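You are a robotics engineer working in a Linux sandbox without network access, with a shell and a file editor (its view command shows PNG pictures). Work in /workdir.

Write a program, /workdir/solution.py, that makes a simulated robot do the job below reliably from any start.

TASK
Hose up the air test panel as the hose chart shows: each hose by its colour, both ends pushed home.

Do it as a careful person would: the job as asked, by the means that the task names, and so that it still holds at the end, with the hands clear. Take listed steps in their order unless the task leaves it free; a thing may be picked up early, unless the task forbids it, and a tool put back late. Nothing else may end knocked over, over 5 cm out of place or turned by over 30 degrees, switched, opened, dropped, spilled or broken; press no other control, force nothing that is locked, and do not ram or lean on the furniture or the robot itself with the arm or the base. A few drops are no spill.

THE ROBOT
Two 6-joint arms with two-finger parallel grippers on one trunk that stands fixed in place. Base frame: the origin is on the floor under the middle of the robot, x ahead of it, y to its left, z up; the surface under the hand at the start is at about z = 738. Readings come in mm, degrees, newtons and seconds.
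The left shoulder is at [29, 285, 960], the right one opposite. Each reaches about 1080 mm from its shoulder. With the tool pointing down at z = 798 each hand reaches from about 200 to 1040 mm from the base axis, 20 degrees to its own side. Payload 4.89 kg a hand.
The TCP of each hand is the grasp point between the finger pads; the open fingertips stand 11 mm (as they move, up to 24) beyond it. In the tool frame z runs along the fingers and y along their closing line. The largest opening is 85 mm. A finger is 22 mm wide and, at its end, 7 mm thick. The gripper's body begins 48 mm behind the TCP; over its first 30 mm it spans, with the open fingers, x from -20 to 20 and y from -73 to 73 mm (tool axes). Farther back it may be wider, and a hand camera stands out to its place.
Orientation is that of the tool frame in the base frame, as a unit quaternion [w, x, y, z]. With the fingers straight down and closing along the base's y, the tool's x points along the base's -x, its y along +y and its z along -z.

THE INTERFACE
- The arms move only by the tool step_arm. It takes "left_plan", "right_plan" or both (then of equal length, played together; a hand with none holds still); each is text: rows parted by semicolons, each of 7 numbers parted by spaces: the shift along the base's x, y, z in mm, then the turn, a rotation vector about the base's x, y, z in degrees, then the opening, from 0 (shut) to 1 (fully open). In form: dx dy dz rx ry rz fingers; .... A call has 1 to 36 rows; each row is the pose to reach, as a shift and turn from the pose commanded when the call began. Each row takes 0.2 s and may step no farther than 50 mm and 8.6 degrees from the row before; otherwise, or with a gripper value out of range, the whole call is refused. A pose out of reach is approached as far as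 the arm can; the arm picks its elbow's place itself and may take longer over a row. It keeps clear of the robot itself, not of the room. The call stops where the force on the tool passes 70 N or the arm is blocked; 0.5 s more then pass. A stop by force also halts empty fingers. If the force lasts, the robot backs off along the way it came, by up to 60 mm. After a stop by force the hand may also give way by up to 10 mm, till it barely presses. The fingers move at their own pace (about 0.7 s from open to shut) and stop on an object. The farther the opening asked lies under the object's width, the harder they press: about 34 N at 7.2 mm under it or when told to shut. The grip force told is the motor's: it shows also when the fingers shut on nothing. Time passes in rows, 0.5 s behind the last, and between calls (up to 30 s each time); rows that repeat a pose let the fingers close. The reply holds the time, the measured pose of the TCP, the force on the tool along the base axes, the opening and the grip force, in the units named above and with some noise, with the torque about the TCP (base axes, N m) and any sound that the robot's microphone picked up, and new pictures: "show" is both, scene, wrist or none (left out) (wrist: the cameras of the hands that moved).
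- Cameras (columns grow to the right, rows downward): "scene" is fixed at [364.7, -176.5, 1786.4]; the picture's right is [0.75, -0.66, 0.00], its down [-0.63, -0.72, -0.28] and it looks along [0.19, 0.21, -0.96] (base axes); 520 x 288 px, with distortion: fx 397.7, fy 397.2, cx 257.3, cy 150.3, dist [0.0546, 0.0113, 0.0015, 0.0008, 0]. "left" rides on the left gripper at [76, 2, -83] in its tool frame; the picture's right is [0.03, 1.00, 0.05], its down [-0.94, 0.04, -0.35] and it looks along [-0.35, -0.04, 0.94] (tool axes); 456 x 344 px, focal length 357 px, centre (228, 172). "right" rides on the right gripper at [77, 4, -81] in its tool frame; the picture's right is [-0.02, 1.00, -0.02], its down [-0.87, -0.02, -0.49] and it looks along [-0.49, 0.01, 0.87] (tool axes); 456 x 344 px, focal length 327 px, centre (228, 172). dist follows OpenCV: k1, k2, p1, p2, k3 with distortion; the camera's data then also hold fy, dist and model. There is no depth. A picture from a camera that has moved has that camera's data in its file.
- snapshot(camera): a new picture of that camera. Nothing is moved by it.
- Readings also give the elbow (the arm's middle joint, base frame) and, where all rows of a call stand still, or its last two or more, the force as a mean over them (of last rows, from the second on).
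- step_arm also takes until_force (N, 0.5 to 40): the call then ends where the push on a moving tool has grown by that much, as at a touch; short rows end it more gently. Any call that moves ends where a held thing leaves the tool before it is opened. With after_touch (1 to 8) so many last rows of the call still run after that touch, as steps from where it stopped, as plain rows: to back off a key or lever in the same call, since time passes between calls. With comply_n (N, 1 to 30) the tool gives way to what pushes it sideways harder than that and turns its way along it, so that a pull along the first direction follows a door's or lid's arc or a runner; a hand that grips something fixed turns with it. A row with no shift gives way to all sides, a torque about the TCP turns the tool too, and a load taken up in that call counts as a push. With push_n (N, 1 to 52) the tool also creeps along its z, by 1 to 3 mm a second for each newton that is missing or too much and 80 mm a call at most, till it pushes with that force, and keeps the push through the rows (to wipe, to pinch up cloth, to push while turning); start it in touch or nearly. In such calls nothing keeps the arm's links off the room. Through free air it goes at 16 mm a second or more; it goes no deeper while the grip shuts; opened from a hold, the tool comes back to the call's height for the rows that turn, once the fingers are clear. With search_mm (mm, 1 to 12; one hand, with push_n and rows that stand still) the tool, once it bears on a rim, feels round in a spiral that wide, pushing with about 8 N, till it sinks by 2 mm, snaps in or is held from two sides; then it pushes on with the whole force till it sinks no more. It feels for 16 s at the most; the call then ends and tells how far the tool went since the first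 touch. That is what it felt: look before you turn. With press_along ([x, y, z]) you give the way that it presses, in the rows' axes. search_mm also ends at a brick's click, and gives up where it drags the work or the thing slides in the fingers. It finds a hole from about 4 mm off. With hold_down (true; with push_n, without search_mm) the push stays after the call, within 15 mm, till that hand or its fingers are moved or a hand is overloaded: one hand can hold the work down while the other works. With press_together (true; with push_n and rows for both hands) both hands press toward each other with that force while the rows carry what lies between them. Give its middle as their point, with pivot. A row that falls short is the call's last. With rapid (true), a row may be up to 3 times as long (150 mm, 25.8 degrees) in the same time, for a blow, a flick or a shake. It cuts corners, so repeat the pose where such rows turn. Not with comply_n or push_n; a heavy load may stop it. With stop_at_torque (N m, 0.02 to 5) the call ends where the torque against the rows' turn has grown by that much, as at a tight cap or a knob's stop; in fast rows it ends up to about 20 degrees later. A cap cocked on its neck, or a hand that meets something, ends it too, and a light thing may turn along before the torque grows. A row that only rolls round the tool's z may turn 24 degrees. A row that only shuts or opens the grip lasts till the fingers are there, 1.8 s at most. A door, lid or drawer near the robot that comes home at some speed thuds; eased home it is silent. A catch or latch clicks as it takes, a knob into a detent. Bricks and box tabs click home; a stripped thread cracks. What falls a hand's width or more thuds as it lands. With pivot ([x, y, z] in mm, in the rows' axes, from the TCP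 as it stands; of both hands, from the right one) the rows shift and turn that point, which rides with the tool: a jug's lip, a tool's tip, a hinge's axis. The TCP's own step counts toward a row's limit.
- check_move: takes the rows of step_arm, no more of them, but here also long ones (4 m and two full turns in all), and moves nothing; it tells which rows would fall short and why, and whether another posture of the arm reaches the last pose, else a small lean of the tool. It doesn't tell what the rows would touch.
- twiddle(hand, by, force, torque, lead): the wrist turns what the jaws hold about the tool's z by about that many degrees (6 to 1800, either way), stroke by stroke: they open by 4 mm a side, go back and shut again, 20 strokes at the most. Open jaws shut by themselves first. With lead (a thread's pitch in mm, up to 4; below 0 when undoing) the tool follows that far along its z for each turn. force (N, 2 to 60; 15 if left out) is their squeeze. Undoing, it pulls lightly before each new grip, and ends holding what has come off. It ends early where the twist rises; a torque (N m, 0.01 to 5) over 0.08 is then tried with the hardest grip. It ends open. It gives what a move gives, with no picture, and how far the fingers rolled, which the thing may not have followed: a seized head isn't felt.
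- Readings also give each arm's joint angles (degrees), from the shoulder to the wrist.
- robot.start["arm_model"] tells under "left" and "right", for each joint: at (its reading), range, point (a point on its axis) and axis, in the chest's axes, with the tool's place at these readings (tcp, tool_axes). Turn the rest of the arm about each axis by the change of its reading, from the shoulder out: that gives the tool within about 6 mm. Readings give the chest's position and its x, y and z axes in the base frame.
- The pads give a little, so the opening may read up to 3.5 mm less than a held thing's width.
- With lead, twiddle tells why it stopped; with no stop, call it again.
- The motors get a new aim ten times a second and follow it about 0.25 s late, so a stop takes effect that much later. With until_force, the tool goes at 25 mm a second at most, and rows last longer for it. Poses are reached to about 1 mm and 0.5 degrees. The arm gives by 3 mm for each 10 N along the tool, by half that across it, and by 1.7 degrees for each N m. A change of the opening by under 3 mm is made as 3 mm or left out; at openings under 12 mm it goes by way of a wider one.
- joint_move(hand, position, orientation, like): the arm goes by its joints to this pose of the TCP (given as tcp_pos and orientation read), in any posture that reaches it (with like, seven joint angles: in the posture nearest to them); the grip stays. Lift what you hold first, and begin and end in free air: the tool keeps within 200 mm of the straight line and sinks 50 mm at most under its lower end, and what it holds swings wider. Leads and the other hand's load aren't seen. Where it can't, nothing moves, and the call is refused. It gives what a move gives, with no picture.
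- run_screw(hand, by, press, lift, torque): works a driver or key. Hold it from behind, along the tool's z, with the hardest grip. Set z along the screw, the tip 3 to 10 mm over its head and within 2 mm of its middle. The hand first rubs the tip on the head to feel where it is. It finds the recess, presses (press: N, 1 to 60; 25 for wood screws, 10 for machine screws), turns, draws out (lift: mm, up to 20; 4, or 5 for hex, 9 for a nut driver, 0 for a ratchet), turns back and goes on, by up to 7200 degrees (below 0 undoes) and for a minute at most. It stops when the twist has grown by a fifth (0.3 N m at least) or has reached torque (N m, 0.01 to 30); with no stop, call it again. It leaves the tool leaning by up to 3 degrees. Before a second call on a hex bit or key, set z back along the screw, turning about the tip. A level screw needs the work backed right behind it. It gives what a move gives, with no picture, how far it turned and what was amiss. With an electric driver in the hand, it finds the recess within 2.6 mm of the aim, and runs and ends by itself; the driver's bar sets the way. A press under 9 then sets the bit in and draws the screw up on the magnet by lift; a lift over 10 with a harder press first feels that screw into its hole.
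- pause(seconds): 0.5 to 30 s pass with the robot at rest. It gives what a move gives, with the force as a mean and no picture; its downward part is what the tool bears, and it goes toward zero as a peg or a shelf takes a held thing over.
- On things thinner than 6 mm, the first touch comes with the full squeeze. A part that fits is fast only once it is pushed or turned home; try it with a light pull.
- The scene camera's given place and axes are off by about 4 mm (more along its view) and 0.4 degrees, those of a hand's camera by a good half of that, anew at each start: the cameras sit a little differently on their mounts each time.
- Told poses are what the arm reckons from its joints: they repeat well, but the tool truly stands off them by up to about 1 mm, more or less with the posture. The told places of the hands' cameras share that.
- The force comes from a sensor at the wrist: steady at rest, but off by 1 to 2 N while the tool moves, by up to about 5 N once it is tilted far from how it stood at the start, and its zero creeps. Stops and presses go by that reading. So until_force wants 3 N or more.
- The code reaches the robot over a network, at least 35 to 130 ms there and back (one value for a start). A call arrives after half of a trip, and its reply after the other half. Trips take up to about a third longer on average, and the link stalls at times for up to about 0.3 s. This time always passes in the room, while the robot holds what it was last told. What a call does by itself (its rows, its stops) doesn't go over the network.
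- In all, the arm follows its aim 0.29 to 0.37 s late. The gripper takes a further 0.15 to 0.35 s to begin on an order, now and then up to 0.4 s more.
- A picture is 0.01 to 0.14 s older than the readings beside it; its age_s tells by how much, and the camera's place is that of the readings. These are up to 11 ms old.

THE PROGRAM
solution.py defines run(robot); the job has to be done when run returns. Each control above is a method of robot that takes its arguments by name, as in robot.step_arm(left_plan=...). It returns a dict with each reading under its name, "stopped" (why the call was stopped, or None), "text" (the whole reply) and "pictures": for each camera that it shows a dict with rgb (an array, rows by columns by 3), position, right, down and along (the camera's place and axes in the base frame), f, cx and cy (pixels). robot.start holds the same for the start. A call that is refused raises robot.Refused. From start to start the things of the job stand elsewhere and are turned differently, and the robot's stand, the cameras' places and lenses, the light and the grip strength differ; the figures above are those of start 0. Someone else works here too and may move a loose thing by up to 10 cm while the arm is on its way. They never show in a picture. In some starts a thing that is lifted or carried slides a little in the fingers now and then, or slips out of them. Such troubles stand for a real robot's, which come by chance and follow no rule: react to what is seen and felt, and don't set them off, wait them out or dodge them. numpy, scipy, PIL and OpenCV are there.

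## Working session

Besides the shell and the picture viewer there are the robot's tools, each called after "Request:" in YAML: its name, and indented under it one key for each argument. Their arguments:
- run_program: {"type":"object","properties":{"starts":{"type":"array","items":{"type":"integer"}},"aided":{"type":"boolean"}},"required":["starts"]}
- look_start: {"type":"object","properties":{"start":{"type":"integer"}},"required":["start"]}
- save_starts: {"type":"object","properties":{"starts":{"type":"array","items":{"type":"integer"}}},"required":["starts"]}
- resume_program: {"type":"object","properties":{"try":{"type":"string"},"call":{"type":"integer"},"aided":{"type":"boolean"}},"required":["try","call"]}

Start 0 reads:
clock: 0.0
left_tcp_pos: [574.5, 165.6, 1041.3]
left_orientation: [0.0, 0.0, 1.0, 0.0]
left_force: [0.0, 0.0, 0.0]
left_torque: [0.0, 0.0, 0.0]
left_gripper_width: 85.3
left_grasp_force: 0.1
left_joint angles: [12.8, 10.5, 0.0, 93.4, 104.0, 90.0, 12.8]
left_elbow: [134.1, 395.9, 1377.9]
right_tcp_pos: [621.3, -245.5, 1063.2]
right_orientation: [0.0, 0.0, 1.0, 0.0]
right_force: [0.0, 0.0, 0.0]
right_torque: [0.0, 0.0, 0.0]
right_gripper_width: 85.3
right_grasp_force: 0.0
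right_joint angles: [4.1, 11.8, 0.0, 88.6, 100.4, 90.0, 4.0]
right_elbow: [146.0, -406.9, 1375.9]
chest position: [0.1, -0.1, 960.0]
chest axes: [[1.0, 0.0, 0.0], [0.0, 1.0, 0.0], [0.0, 0.0, 1.0]]
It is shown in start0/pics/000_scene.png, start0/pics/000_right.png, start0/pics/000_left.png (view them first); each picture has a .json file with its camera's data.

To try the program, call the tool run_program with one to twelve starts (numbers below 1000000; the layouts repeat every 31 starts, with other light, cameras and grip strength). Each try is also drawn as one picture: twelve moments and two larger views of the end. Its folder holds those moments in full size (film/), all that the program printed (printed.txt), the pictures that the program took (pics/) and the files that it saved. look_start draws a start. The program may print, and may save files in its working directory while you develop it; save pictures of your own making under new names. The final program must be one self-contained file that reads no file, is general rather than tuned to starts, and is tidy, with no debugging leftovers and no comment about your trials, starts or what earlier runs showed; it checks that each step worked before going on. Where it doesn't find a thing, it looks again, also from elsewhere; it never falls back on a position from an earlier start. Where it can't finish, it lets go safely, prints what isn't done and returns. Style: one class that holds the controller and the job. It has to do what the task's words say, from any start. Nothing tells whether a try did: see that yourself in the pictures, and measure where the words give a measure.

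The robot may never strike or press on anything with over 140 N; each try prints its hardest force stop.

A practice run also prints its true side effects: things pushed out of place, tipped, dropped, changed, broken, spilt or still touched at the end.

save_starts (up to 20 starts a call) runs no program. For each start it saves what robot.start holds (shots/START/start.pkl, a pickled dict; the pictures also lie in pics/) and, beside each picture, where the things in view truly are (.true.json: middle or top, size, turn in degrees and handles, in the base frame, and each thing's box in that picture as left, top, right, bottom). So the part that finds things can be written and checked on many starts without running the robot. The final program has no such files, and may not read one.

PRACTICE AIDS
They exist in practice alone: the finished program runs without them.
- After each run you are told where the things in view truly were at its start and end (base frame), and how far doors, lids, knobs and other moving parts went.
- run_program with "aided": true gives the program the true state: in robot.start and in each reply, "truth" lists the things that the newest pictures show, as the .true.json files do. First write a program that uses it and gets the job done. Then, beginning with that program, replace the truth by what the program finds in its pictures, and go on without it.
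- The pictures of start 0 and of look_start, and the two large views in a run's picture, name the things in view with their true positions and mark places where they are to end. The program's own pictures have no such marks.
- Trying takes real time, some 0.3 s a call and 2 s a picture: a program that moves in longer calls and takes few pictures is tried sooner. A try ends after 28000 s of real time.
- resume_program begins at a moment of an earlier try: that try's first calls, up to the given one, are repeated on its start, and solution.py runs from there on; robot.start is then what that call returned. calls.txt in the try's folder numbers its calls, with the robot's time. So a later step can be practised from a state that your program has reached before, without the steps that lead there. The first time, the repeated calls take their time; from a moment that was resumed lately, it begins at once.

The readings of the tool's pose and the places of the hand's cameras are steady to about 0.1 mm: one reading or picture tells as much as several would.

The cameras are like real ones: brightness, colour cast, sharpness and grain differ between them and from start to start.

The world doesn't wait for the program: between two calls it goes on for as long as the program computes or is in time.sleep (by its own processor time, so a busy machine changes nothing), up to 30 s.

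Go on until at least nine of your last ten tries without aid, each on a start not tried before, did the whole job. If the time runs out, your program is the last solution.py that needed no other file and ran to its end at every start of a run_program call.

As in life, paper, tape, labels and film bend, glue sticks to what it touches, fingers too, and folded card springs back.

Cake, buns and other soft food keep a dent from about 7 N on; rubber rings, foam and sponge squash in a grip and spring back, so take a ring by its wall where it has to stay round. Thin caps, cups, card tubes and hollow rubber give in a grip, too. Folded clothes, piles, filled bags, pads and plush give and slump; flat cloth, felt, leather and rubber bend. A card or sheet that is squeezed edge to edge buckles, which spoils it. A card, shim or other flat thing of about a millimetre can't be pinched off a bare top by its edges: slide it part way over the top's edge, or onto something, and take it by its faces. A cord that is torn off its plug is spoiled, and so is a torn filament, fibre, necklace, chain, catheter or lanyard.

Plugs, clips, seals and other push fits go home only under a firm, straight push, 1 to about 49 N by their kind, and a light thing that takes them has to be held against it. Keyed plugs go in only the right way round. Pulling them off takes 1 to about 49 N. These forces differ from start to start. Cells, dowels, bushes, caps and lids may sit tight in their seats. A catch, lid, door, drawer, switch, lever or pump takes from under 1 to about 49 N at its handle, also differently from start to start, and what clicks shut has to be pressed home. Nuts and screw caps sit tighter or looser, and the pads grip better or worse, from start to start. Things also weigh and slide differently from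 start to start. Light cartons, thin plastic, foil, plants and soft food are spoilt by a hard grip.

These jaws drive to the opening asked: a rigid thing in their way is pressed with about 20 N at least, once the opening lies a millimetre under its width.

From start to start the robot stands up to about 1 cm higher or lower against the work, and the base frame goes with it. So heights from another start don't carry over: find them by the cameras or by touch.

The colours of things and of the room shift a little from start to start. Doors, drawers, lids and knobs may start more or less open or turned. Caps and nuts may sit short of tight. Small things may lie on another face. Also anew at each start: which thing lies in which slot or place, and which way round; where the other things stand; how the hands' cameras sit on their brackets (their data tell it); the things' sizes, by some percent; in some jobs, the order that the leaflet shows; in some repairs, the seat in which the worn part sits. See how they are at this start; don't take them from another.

```bash
cd /workdir && ls -laR . | head -50 && for f in start0/pics/*.json; do echo $f; cat $f; echo; done
```

```text
.:
total 16
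drwxr-xr-x  4 agent agent 4096 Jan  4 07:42 .
drwxr-xr-x 22 root  root  4096 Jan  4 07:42 ..
drwxr-xr-x  2 agent agent 4096 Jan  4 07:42 pics
drwxr-xr-x  3 agent agent 4096 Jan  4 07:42 start0

./pics:
total 8
drwxr-xr-x 2 agent agent 4096 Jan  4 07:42 .
drwxr-xr-x 4 agent agent 4096 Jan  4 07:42 ..

./start0:
total 12
drwxr-xr-x 3 agent agent 4096 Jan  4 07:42 .
drwxr-xr-x 4 agent agent 4096 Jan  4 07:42 ..
drwxr-xr-x 2 agent agent 4096 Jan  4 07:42 pics

./start0/pics:
total 672
drwxr-xr-x 2 agent agent   4096 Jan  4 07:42 .
drwxr-xr-x 3 agent agent   4096 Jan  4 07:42 ..
-rw-r--r-- 1 agent agent    198 Jan  1  1970 000_left.json
-rw-r--r-- 1 agent agent 216062 Jan  1  1970 000_left.png
-rw-r--r-- 1 agent agent    195 Jan  1  1970 000_right.json
-rw-r--r-- 1 agent agent 227539 Jan  1  1970 000_right.png
-rw-r--r-- 1 agent agent    272 Jan  1  1970 000_scene.json
-rw-r--r-- 1 agent agent 219935 Jan  1  1970 000_scene.png
start0/pics/000_left.json
{"position": [499.1, 166.6, 1124.0], "right": [-0.0277, 0.9983, -0.0506], "down": [0.9357, 0.0437, 0.3499], "along": [0.3516, -0.0376, -0.9354], "f": 357.0, "cx": 228.0, "cy": 172.0, "age_s": 0.102}
start0/pics/000_right.json
{"position": [542.8, -242.0, 1146.0], "right": [0.014, 0.9996, 0.023], "down": [0.8733, -0.0234, 0.4866], "along": [0.4869, 0.0133, -0.8734], "f": 327.3, "cx": 228.0, "cy": 172.0, "age_s": 0.079}
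start0/pics/000_scene.json
{"position": [364.7, -176.5, 1786.4], "right": [0.7503, -0.6611, 0.0], "down": [-0.6344, -0.72, -0.2815], "along": [0.1861, 0.2112, -0.9596], "f": 397.7, "cx": 257.3, "cy": 150.3, "fy": 397.2, "dist": [0.0546, 0.0113, 0.0015, 0.0008, 0], "model": "radial", "age_s": 0.077}
```

View /workdir/start0/pics/000_scene.png

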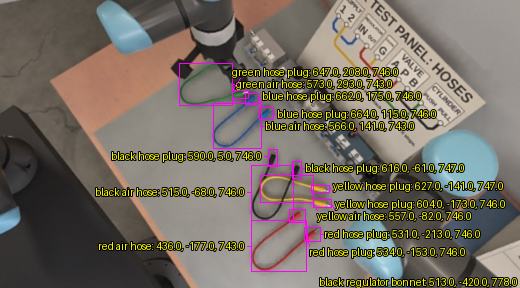

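View /workdir/start0/pics/000_right.png

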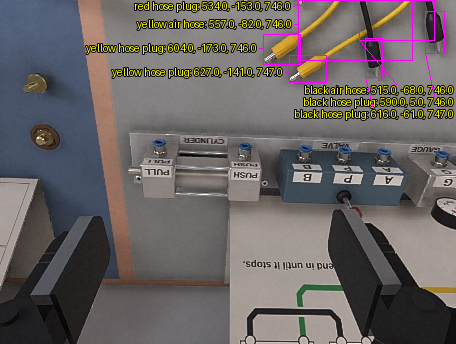

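View /workdir/start0/pics/000_left.png

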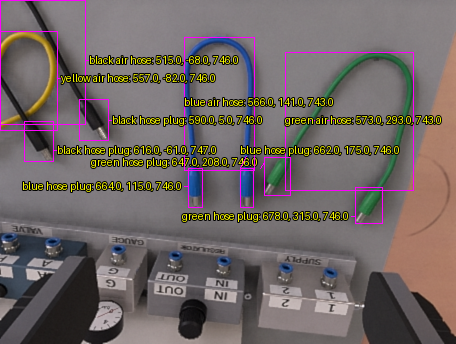

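Request:
save_starts:
  starts: [0,1,2,3,4,5,6,7,8,9,10,11]

```text
shots/0: start.pkl, pics/000_scene.true.json, pics/000_right.true.json, pics/000_left.true.json
shots/1: start.pkl, pics/000_scene.true.json, pics/000_right.true.json, pics/000_left.true.json
shots/2: start.pkl, pics/000_scene.true.json, pics/000_right.true.json, pics/000_left.true.json
shots/3: start.pkl, pics/000_scene.true.json, pics/000_right.true.json, pics/000_left.true.json
shots/4: start.pkl, pics/000_scene.true.json, pics/000_right.true.json, pics/000_left.true.json
shots/5: start.pkl, pics/000_scene.true.json, pics/000_right.true.json, pics/000_left.true.json
shots/6: start.pkl, pics/000_scene.true.json, pics/000_right.true.json, pics/000_left.true.json
shots/7: start.pkl, pics/000_scene.true.json, pics/000_right.true.json, pics/000_left.true.json
shots/8: start.pkl, pics/000_scene.true.json, pics/000_right.true.json, pics/000_left.true.json
shots/9: start.pkl, pics/000_scene.true.json, pics/000_right.true.json, pics/000_left.true.json
shots/10: start.pkl, pics/000_scene.true.json, pics/000_right.true.json, pics/000_left.true.json
shots/11: start.pkl, pics/000_scene.true.json, pics/000_right.true.json, pics/000_left.true.json
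```

```bash
cd /workdir && nproc && free -g && python3 -c "import cv2,numpy,scipy,PIL,sys;print(cv2.__version__,numpy.__version__,scipy.__version__,PIL.__version__,sys.version)"; pip list 2>/dev/null | head -80
```

```text
2
               total        used        free      shared  buff/cache   available
Mem:               3           0           3           0           0           3
Swap:              0           0           0
4.12.0 2.3.5 1.16.1 12.3.0 3.13.15 (main, Aug  5 2026, 12:25:43) [GCC 15.3.0]
```

```bash
cd /workdir && ls -R shots/0 && cat shots/0/pics/000_scene.true.json; echo; cat shots/0/pics/000_left.true.json; echo; python3 -c "
import pickle
d=pickle.load(open('shots/0/start.pkl','rb'))
for k,v in d.items():
    if k=='pictures':
        for c,p in v.items(): print(c,{a:(b.shape if a=='rgb' else b) for a,b in p.items()})
    else: print(k,v)
"
```

```text
shots/0:
pics
start.pkl

shots/0/pics:
000_left.json
000_left.png
000_left.true.json
000_right.json
000_right.png
000_right.true.json
000_scene.json
000_scene.png
000_scene.true.json
{"time_s": 0.0, "things": [{"name": "green air hose", "centre": [573.0, 293.0, 743.0], "corners": [[518.0, 283.0, 741.0], [627.0, 216.0, 746.0], [658.0, 322.0, 746.0], [532.0, 332.0, 742.0]], "top_z": 746.0, "box": [179, 63, 232, 105]}, {"name": "green hose plug", "centre": [678.0, 315.0, 746.0], "size": [14.0, 14.0, 46.0], "yaw": -111.0, "tilt": 90, "foot_top_z": [738.0, 753.0]}, {"name": "green hose plug", "centre": [647.0, 208.0, 746.0], "size": [14.0, 14.0, 46.0], "yaw": -115.0, "tilt": 90, "foot_top_z": [738.0, 753.0], "box": [232, 90, 248, 98]}, {"name": "blue air hose", "centre": [566.0, 141.0, 743.0], "corners": [[513.0, 164.0, 741.0], [516.0, 114.0, 741.0], [643.0, 114.0, 746.0], [640.0, 174.0, 746.0]], "top_z":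 746.0, "box": [213, 103, 261, 148]}, {"name": "blue hose plug", "centre": [662.0, 175.0, 746.0], "size": [14.0, 14.0, 46.0], "yaw": -88.0, "tilt": 90, "foot_top_z": [738.0, 753.0], "box": [245, 93, 258, 104]}, {"name": "blue hose plug", "centre": [664.0, 115.0, 746.0], "size": [14.0, 14.0, 46.0], "yaw": -88.0, "tilt": 90, "foot_top_z": [738.0, 753.0], "box": [259, 107, 273, 119]}, {"name": "black air hose", "centre": [515.0, -68.0, 746.0], "corners": [[456.0, -72.0, 744.0], [470.0, -109.0, 749.0], [597.0, -69.0, 748.0], [571.0, -5.0, 746.0]], "top_z": 750.0, "box": [251, 165, 293, 220]}, {"name": "black hose plug", "centre": [590.0, 5.0, 746.0], "size": [14.0, 14.0, 46.0], "yaw": -63.0, "tilt": 90, "foot_top_z": [738.0, 754.0], "box": [268, 149, 277, 166]}, {"name": "black hose plug", "centre": [616.0, -61.0, 747.0], "size": [14.0, 14.0, 46.0], "yaw": -68.0, "tilt": 86, "foot_top_z": [737.0, 756.0], "box": [292, 161, 301, 178]}, {"name": "yellow air hose", "centre": [557.0, -82.0, 746.0], "corners": [[503.0, -56.0, 748.0], [592.0, -155.0, 746.0], [615.0, -124.0, 749.0], [530.0, -29.0, 751.0]], "top_z": 752.0, "box": [260, 175, 313, 202]}, {"name": "yellow hose plug", "centre": [627.0, -141.0, 747.0], "size": [14.0, 14.0, 46.0], "yaw": -146.0, "tilt": 85, "foot_top_z": [736.0, 757.0], "box": [311, 185, 329, 192]}, {"name": "yellow hose plug", "centre": [604.0, -173.0, 746.0], "size": [14.0, 14.0, 46.0], "yaw": -146.0, "tilt": 90, "foot_top_z": [738.0, 754.0], "box": [313, 199, 331, 207]}, {"name": "red air hose", "centre": [436.0, -177.0, 743.0], "corners": [[381.0, -154.0, 742.0], [378.0, -194.0, 742.0], [510.0, -212.0, 746.0], [513.0, -152.0, 746.0]], "top_z": 746.0, "box": [251, 220, 306, 271]}, {"name": "red hose plug", "centre": [534.0, -153.0, 746.0], "size": [14.0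, 14.0, 46.0], "yaw": -94.0, "tilt": 90, "foot_top_z": [738.0, 753.0], "box": [289, 209, 305, 222]}, {"name": "red hose plug", "centre": [531.0, -213.0, 746.0], "size": [14.0, 14.0, 46.0], "yaw": -93.0, "tilt": 90, "foot_top_z": [738.0, 753.0], "box": [304, 227, 320, 241]}, {"name": "black regulator bonnet", "centre": [513.0, -420.0, 778.0], "size": [53.0, 53.0, 78.0], "yaw": -145.0, "tilt": 0, "foot_top_z": [738.0, 817.0], "box": [355, 293, 379, 303]}]}
{"time_s": 0.0, "things": [{"name": "green air hose", "centre": [573.0, 293.0, 743.0], "corners": [[518.0, 283.0, 741.0], [627.0, 216.0, 746.0], [658.0, 322.0, 746.0], [532.0, 332.0, 742.0]], "top_z": 746.0, "box": [285, 52, 413, 190]}, {"name": "green hose plug", "centre": [678.0, 315.0, 746.0], "size": [14.0, 14.0, 46.0], "yaw": -111.0, "tilt": 90, "foot_top_z": [738.0, 753.0], "box": [355, 187, 382, 223]}, {"name": "green hose plug", "centre": [647.0, 208.0, 746.0], "size": [14.0, 14.0, 46.0], "yaw": -115.0, "tilt": 90, "foot_top_z": [738.0, 753.0], "box": [264, 157, 290, 195]}, {"name": "blue air hose", "centre": [566.0, 141.0, 743.0], "corners": [[513.0, 164.0, 741.0], [516.0, 114.0, 741.0], [643.0, 114.0, 746.0], [640.0, 174.0, 746.0]], "top_z": 746.0, "box": [184, 37, 254, 170]}, {"name": "blue hose plug", "centre": [662.0, 175.0, 746.0], "size": [14.0, 14.0, 46.0], "yaw": -88.0, "tilt": 90, "foot_top_z": [738.0, 753.0], "box": [240, 168, 253, 207]}, {"name": "blue hose plug", "centre": [664.0, 115.0, 746.0], "size": [14.0, 14.0, 46.0], "yaw": -88.0, "tilt": 90, "foot_top_z": [738.0, 753.0], "box": [188, 168, 202, 207]}, {"name": "black air hose", "centre": [515.0, -68.0, 746.0], "corners": [[456.0, -72.0, 744.0], [470.0, -109.0, 749.0], [597.0, -69.0, 748.0], [571.0, -5.0, 746.0]], "top_z": 750.0, "box": [0, 0, 85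, 124]}, {"name": "black hose plug", "centre": [590.0, 5.0, 746.0], "size": [14.0, 14.0, 46.0], "yaw": -63.0, "tilt": 90, "foot_top_z": [738.0, 754.0], "box": [79, 99, 108, 140]}, {"name": "black hose plug", "centre": [616.0, -61.0, 747.0], "size": [14.0, 14.0, 46.0], "yaw": -68.0, "tilt": 86, "foot_top_z": [737.0, 756.0], "box": [24, 121, 53, 161]}, {"name": "yellow air hose", "centre": [557.0, -82.0, 746.0], "corners": [[503.0, -56.0, 748.0], [592.0, -155.0, 746.0], [615.0, -124.0, 749.0], [530.0, -29.0, 751.0]], "top_z": 752.0, "box": [0, 31, 57, 130]}, {"name": "yellow hose plug", "centre": [627.0, -141.0, 747.0], "size": [14.0, 14.0, 46.0], "yaw": -146.0, "tilt": 85, "foot_top_z": [736.0, 757.0]}, {"name": "yellow hose plug", "centre": [604.0, -173.0, 746.0], "size": [14.0, 14.0, 46.0], "yaw": -146.0, "tilt": 90, "foot_top_z": [738.0, 754.0]}, {"name": "red air hose", "centre": [436.0, -177.0, 743.0], "corners": [[381.0, -154.0, 742.0], [378.0, -194.0, 742.0], [510.0, -212.0, 746.0], [513.0, -152.0, 746.0]], "top_z": 746.0}, {"name": "red hose plug", "centre": [534.0, -153.0, 746.0], "size": [14.0, 14.0, 46.0], "yaw": -94.0, "tilt": 90, "foot_top_z": [738.0, 753.0]}, {"name": "red hose plug", "centre": [531.0, -213.0, 746.0], "size": [14.0, 14.0, 46.0], "yaw": -93.0, "tilt": 90, "foot_top_z": [738.0, 753.0]}, {"name": "black regulator bonnet", "centre": [513.0, -420.0, 778.0], "size": [53.0, 53.0, 78.0], "yaw": -145.0, "tilt": 0, "foot_top_z": [738.0, 817.0]}]}
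stopped None
text clock: 0.0
left_tcp_pos: [574.5, 165.6, 1041.3]
left_orientation: [0.0, 0.0, 1.0, 0.0]
left_force: [0.0, 0.0, 0.0]
left_torque: [0.0, 0.0, 0.0]
left_gripper_width: 85.3
left_grasp_force: 0.1
left_joint angles: [12.8, 10.5, 0.0, 93.4, 104.0, 90.0, 12.8]
left_elbow: [134.1, 395.9, 1377.9]
right_tcp_pos: [621.3, -245.5, 1063.2]
right_orientation: [0.0, 0.0, 1.0, 0.0]
right_force: [0.0, 0.0, 0.0]
right_torque: [0.0, 0.0, 0.0]
right_gripper_width: 85.3
right_grasp_force: 0.0
right_joint angles: [4.1, 11.8, 0.0, 88.6, 100.4, 90.0, 4.0]
right_elbow: [146.0, -406.9, 1375.9]
chest position: [0.1, -0.1, 960.0]
chest axes: [[1.0, 0.0, 0.0], [0.0, 1.0, 0.0], [0.0, 0.0, 1.0]]
clock 0.0
left_tcp_pos [574.5, 165.6, 1041.3]
left_orientation [0.0, 0.0, 1.0, 0.0]
left_force [0.0, 0.0, 0.0]
left_torque [0.0, 0.0, 0.0]
left_gripper_width 85.3
left_grasp_force 0.1
left_joint angles [12.8, 10.5, 0.0, 93.4, 104.0, 90.0, 12.8]
left_elbow [134.1, 395.9, 1377.9]
right_tcp_pos [621.3, -245.5, 1063.2]
right_orientation [0.0, 0.0, 1.0, 0.0]
right_force [0.0, 0.0, 0.0]
right_torque [0.0, 0.0, 0.0]
right_gripper_width 85.3
right_grasp_force 0.0
right_joint angles [4.1, 11.8, 0.0, 88.6, 100.4, 90.0, 4.0]
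right_elbow [146.0, -406.9, 1375.9]
chest position [0.1, -0.1, 960.0]
chest axes [[1.0, 0.0, 0.0], [0.0, 1.0, 0.0], [0.0, 0.0, 1.0]]
scene {'position': array([ 364.7, -176.5, 1786.4]), 'right': array([ 0.7503, -0.6611,  0.    ]), 'down': array([-0.6344, -0.72  , -0.2815]), 'along': array([ 0.1861,  0.2112, -0.9596]), 'f': 397.7, 'cx': 257.3, 'cy': 150.3, 'fy': 397.2, 'dist': array([0.0546, 0.0113, 0.0015, 0.0008, 0.    ]), 'model': 'radial', 'age_s': 0.077, 'rgb': (288, 520, 3)}
right {'position': array([ 542.8, -242. , 1146. ]), 'right': array([0.014 , 0.9996, 0.023 ]), 'down': array([ 0.8733, -0.0234,  0.4866]), 'along': array([ 0.4869,  0.0133, -0.8734]), 'f': 327.3, 'cx': 228.0, 'cy': 172.0, 'age_s': 0.079, 'rgb': (344, 456, 3)}
left {'position': array([ 499.1,  166.6, 1124. ]), 'right': array([-0.0277,  0.9983, -0.0506]), 'down': array([0.9357, 0.0437, 0.3499]), 'along': array([ 0.3516, -0.0376, -0.9354]), 'f': 357.0, 'cx': 228.0, 'cy': 172.0, 'age_s': 0.102, 'rgb': (344, 456, 3)}
arm_model {'left': {'at': [12.82, 10.52, 0.0, 93.42, 103.96, 89.99, 12.81], 'range': [[-170.0, 170.0], [-95.0, 112.0], [0.0, 0.0], [2.0, 164.0], [-66.0, 273.0], [-170.0, 170.0], [-175.0, 175.0]], 'point': [[60.0, 420.0, 0.0], [29.4, 285.4, 0.0], [29.4, 285.4, 0.0], [134.1, 396.0, 417.9], [505.1, 311.6, 323.4], [476.9, 187.7, 323.4], [574.5, 165.5, 223.4]], 'axis': [[0.0, 0.0, -1.0], [0.2218, 0.9751, 0.0], [0.0, 0.0, 0.0], [0.2218, 0.9751, 0.0], [-0.2218, -0.9751, 0.0], [0.9751, -0.2218, 0.0003], [-0.0003, 0.0002, 1.0]], 'slides': [False, False, False, False, False, False, False], 'tcp': [574.5, 165.5, 81.4], 'tool_axes': [[-1.0, 0.0, -0.0003], [0.0, 1.0, -0.0002], [0.0003, -0.0002, -1.0]]}, 'right': {'at': [4.06, 11.77, 0.0, 88.62, 100.39, 89.99, 4.04], 'range': [[-170.0, 170.0], [-95.0, 112.0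], [0.0, 0.0], [2.0, 164.0], [-66.0, 273.0], [-170.0, 170.0], [-175.0, 175.0]], 'point': [[60.0, -420.0, 0.0], [50.2, -282.3, 0.0], [50.2, -282.3, 0.0], [146.0, -406.9, 416.1], [530.6, -379.6, 345.4], [521.6, -252.9, 345.4], [621.3, -245.8, 245.4]], 'axis': [[0.0, 0.0, 1.0], [-0.0709, 0.9975, 0.0], [0.0, 0.0, 0.0], [-0.0709, 0.9975, 0.0], [0.0709, -0.9975, 0.0], [-0.9975, -0.0709, -0.0001], [0.0001, 0.0001, -1.0]], 'slides': [False, False, False, False, False, False, False], 'tcp': [621.3, -245.8, 103.3], 'tool_axes': [[-1.0, -0.0004, -0.0001], [-0.0004, 1.0, 0.0001], [0.0001, 0.0001, -1.0]]}}
```

```bash
cd /workdir && mkdir -p dev && python3 -c "
import cv2,numpy as np
ims=[cv2.imread(f'shots/{i}/pics/000_scene.png') for i in range(12)]
m=np.vstack([np.hstack(ims[r*3:r*3+3]) for r in range(4)])
cv2.imwrite('dev/scenes.png',m)
cv2.imwrite('dev/s0.png',cv2.resize(ims[0],None,fx=3,fy=3,interpolation=cv2.INTER_CUBIC))
"
```

```text
(no output)
```

View /workdir/dev/scenes.png

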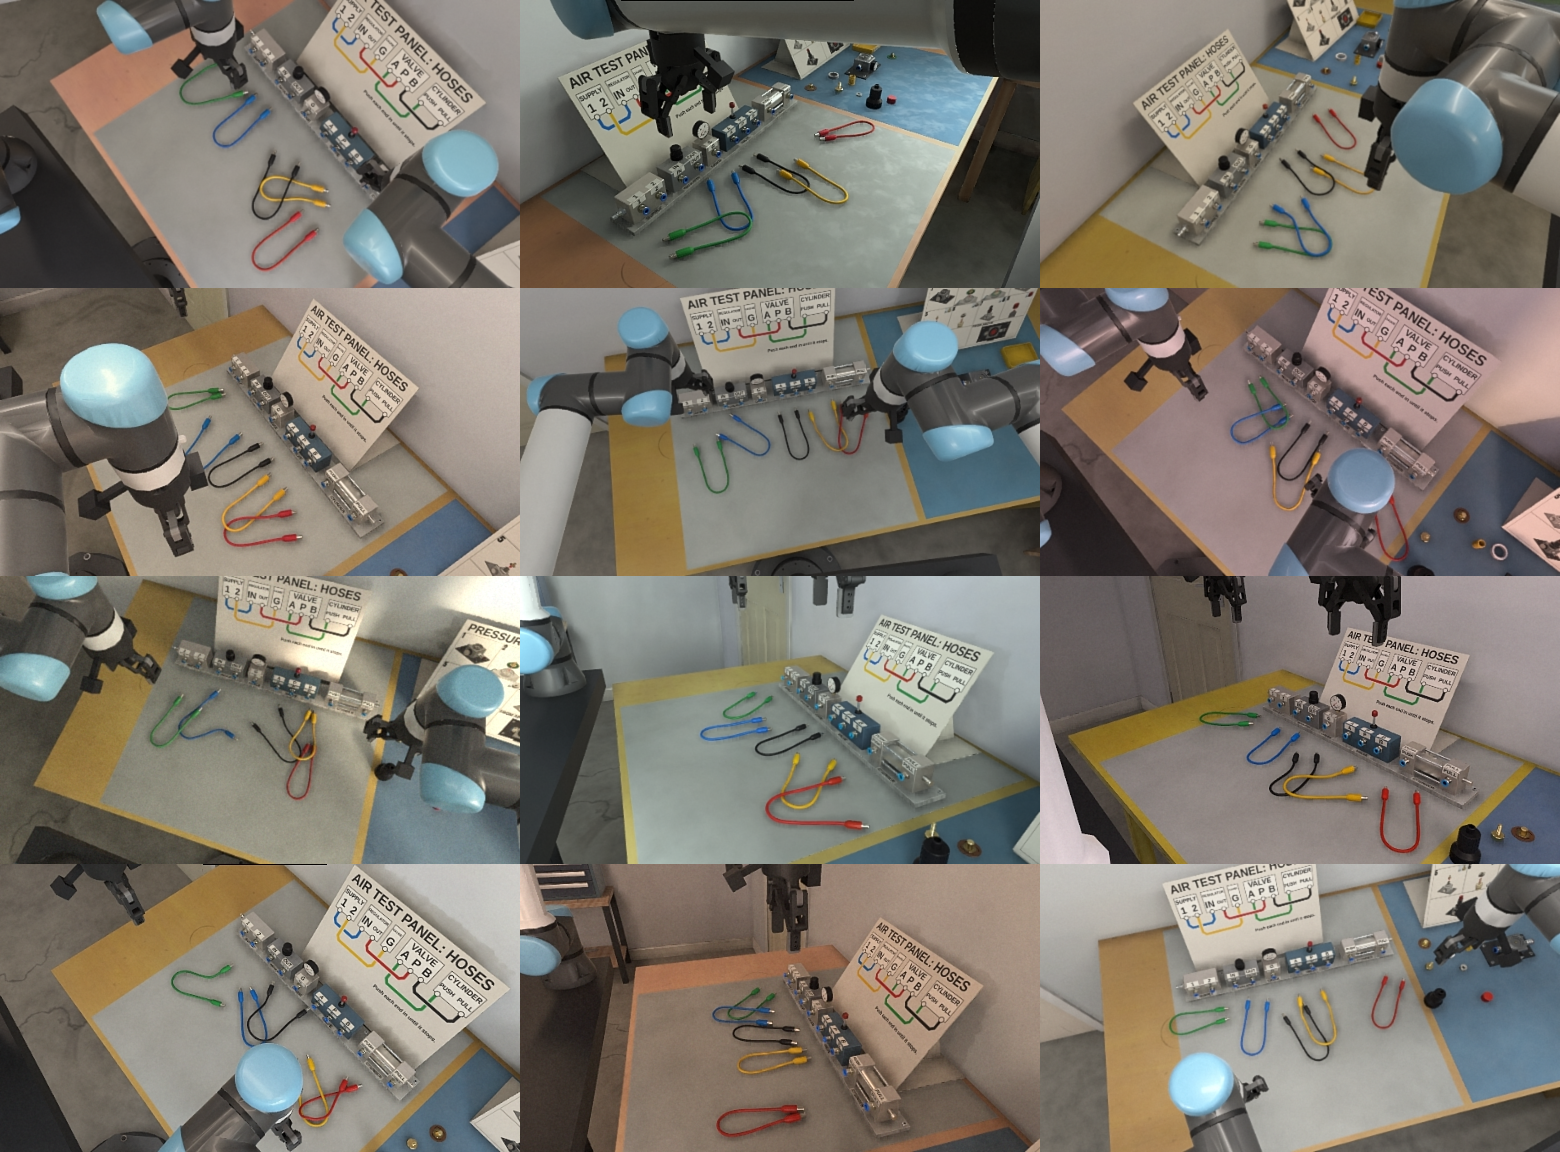

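View /workdir/dev/s0.png

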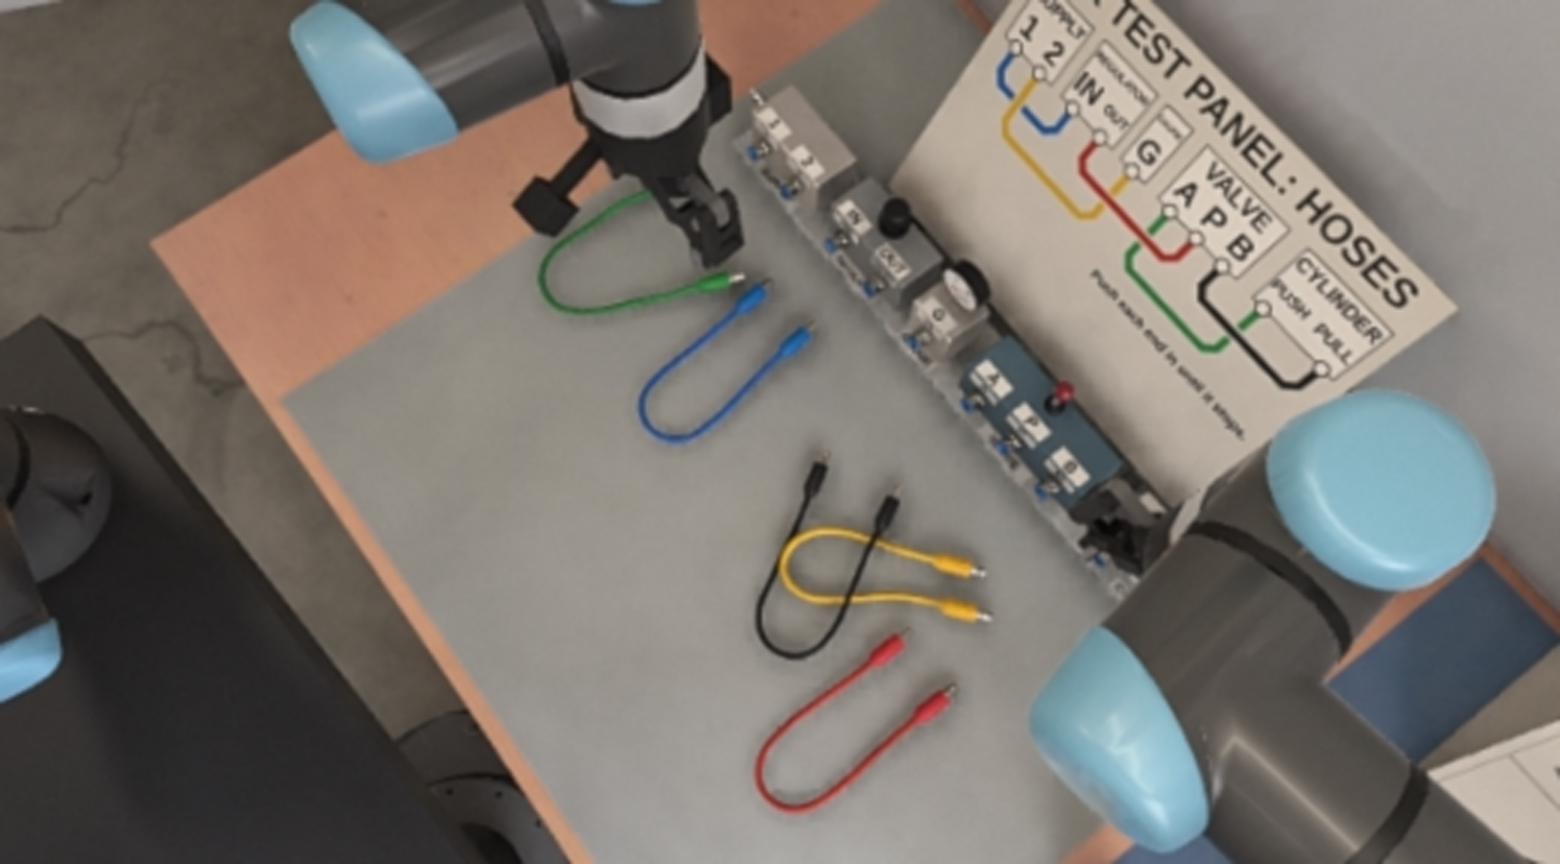

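```bash
cd /workdir && python3 -c "
import cv2,numpy as np
ims=[cv2.imread(f'shots/{i}/pics/000_{c}.png') for i in range(6) for c in ('right','left')]
m=np.vstack([np.hstack(ims[r*4:r*4+4]) for r in range(3)])
cv2.imwrite('dev/wr.png',m)
import json,pickle
for i in range(12):
    d=pickle.load(open(f'shots/{i}/start.pkl','rb'))
    print('==',i,d['left_tcp_pos'],d['right_tcp_pos'],d['left_orientation'],d['chest position'],d['left']['f'],d['right']['f'],d['left'].get('dist'),d['right'].get('dist'),d['left']['along'],d['right']['along'],d['scene']['position'],d['scene']['f'],d['scene']['rgb'].shape,d['left']['rgb'].shape)
    t=json.load(open(f'shots/{i}/pics/000_scene.true.json'))
    for th in t['things']:
        if 'plug' in th['name'] or 'hose' not in th['name']: print('  ',th['name'],th['centre'],th.get('size'),th.get('yaw'),th.get('tilt'),th.get('foot_top_z'))
"
```

```text
Traceback (most recent call last):
  File "<string>", line 9, in <module>
    print('==',i,d['left_tcp_pos'],d['right_tcp_pos'],d['left_orientation'],d['chest position'],d['left']['f'],d['right']['f'],d['left'].get('dist'),d['right'].get('dist'),d['left']['along'],d['right']['along'],d['scene']['position'],d['scene']['f'],d['scene']['rgb'].shape,d['left']['rgb'].shape)
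                                                                                                ~^^^^^^^^
KeyError: 'left'
```

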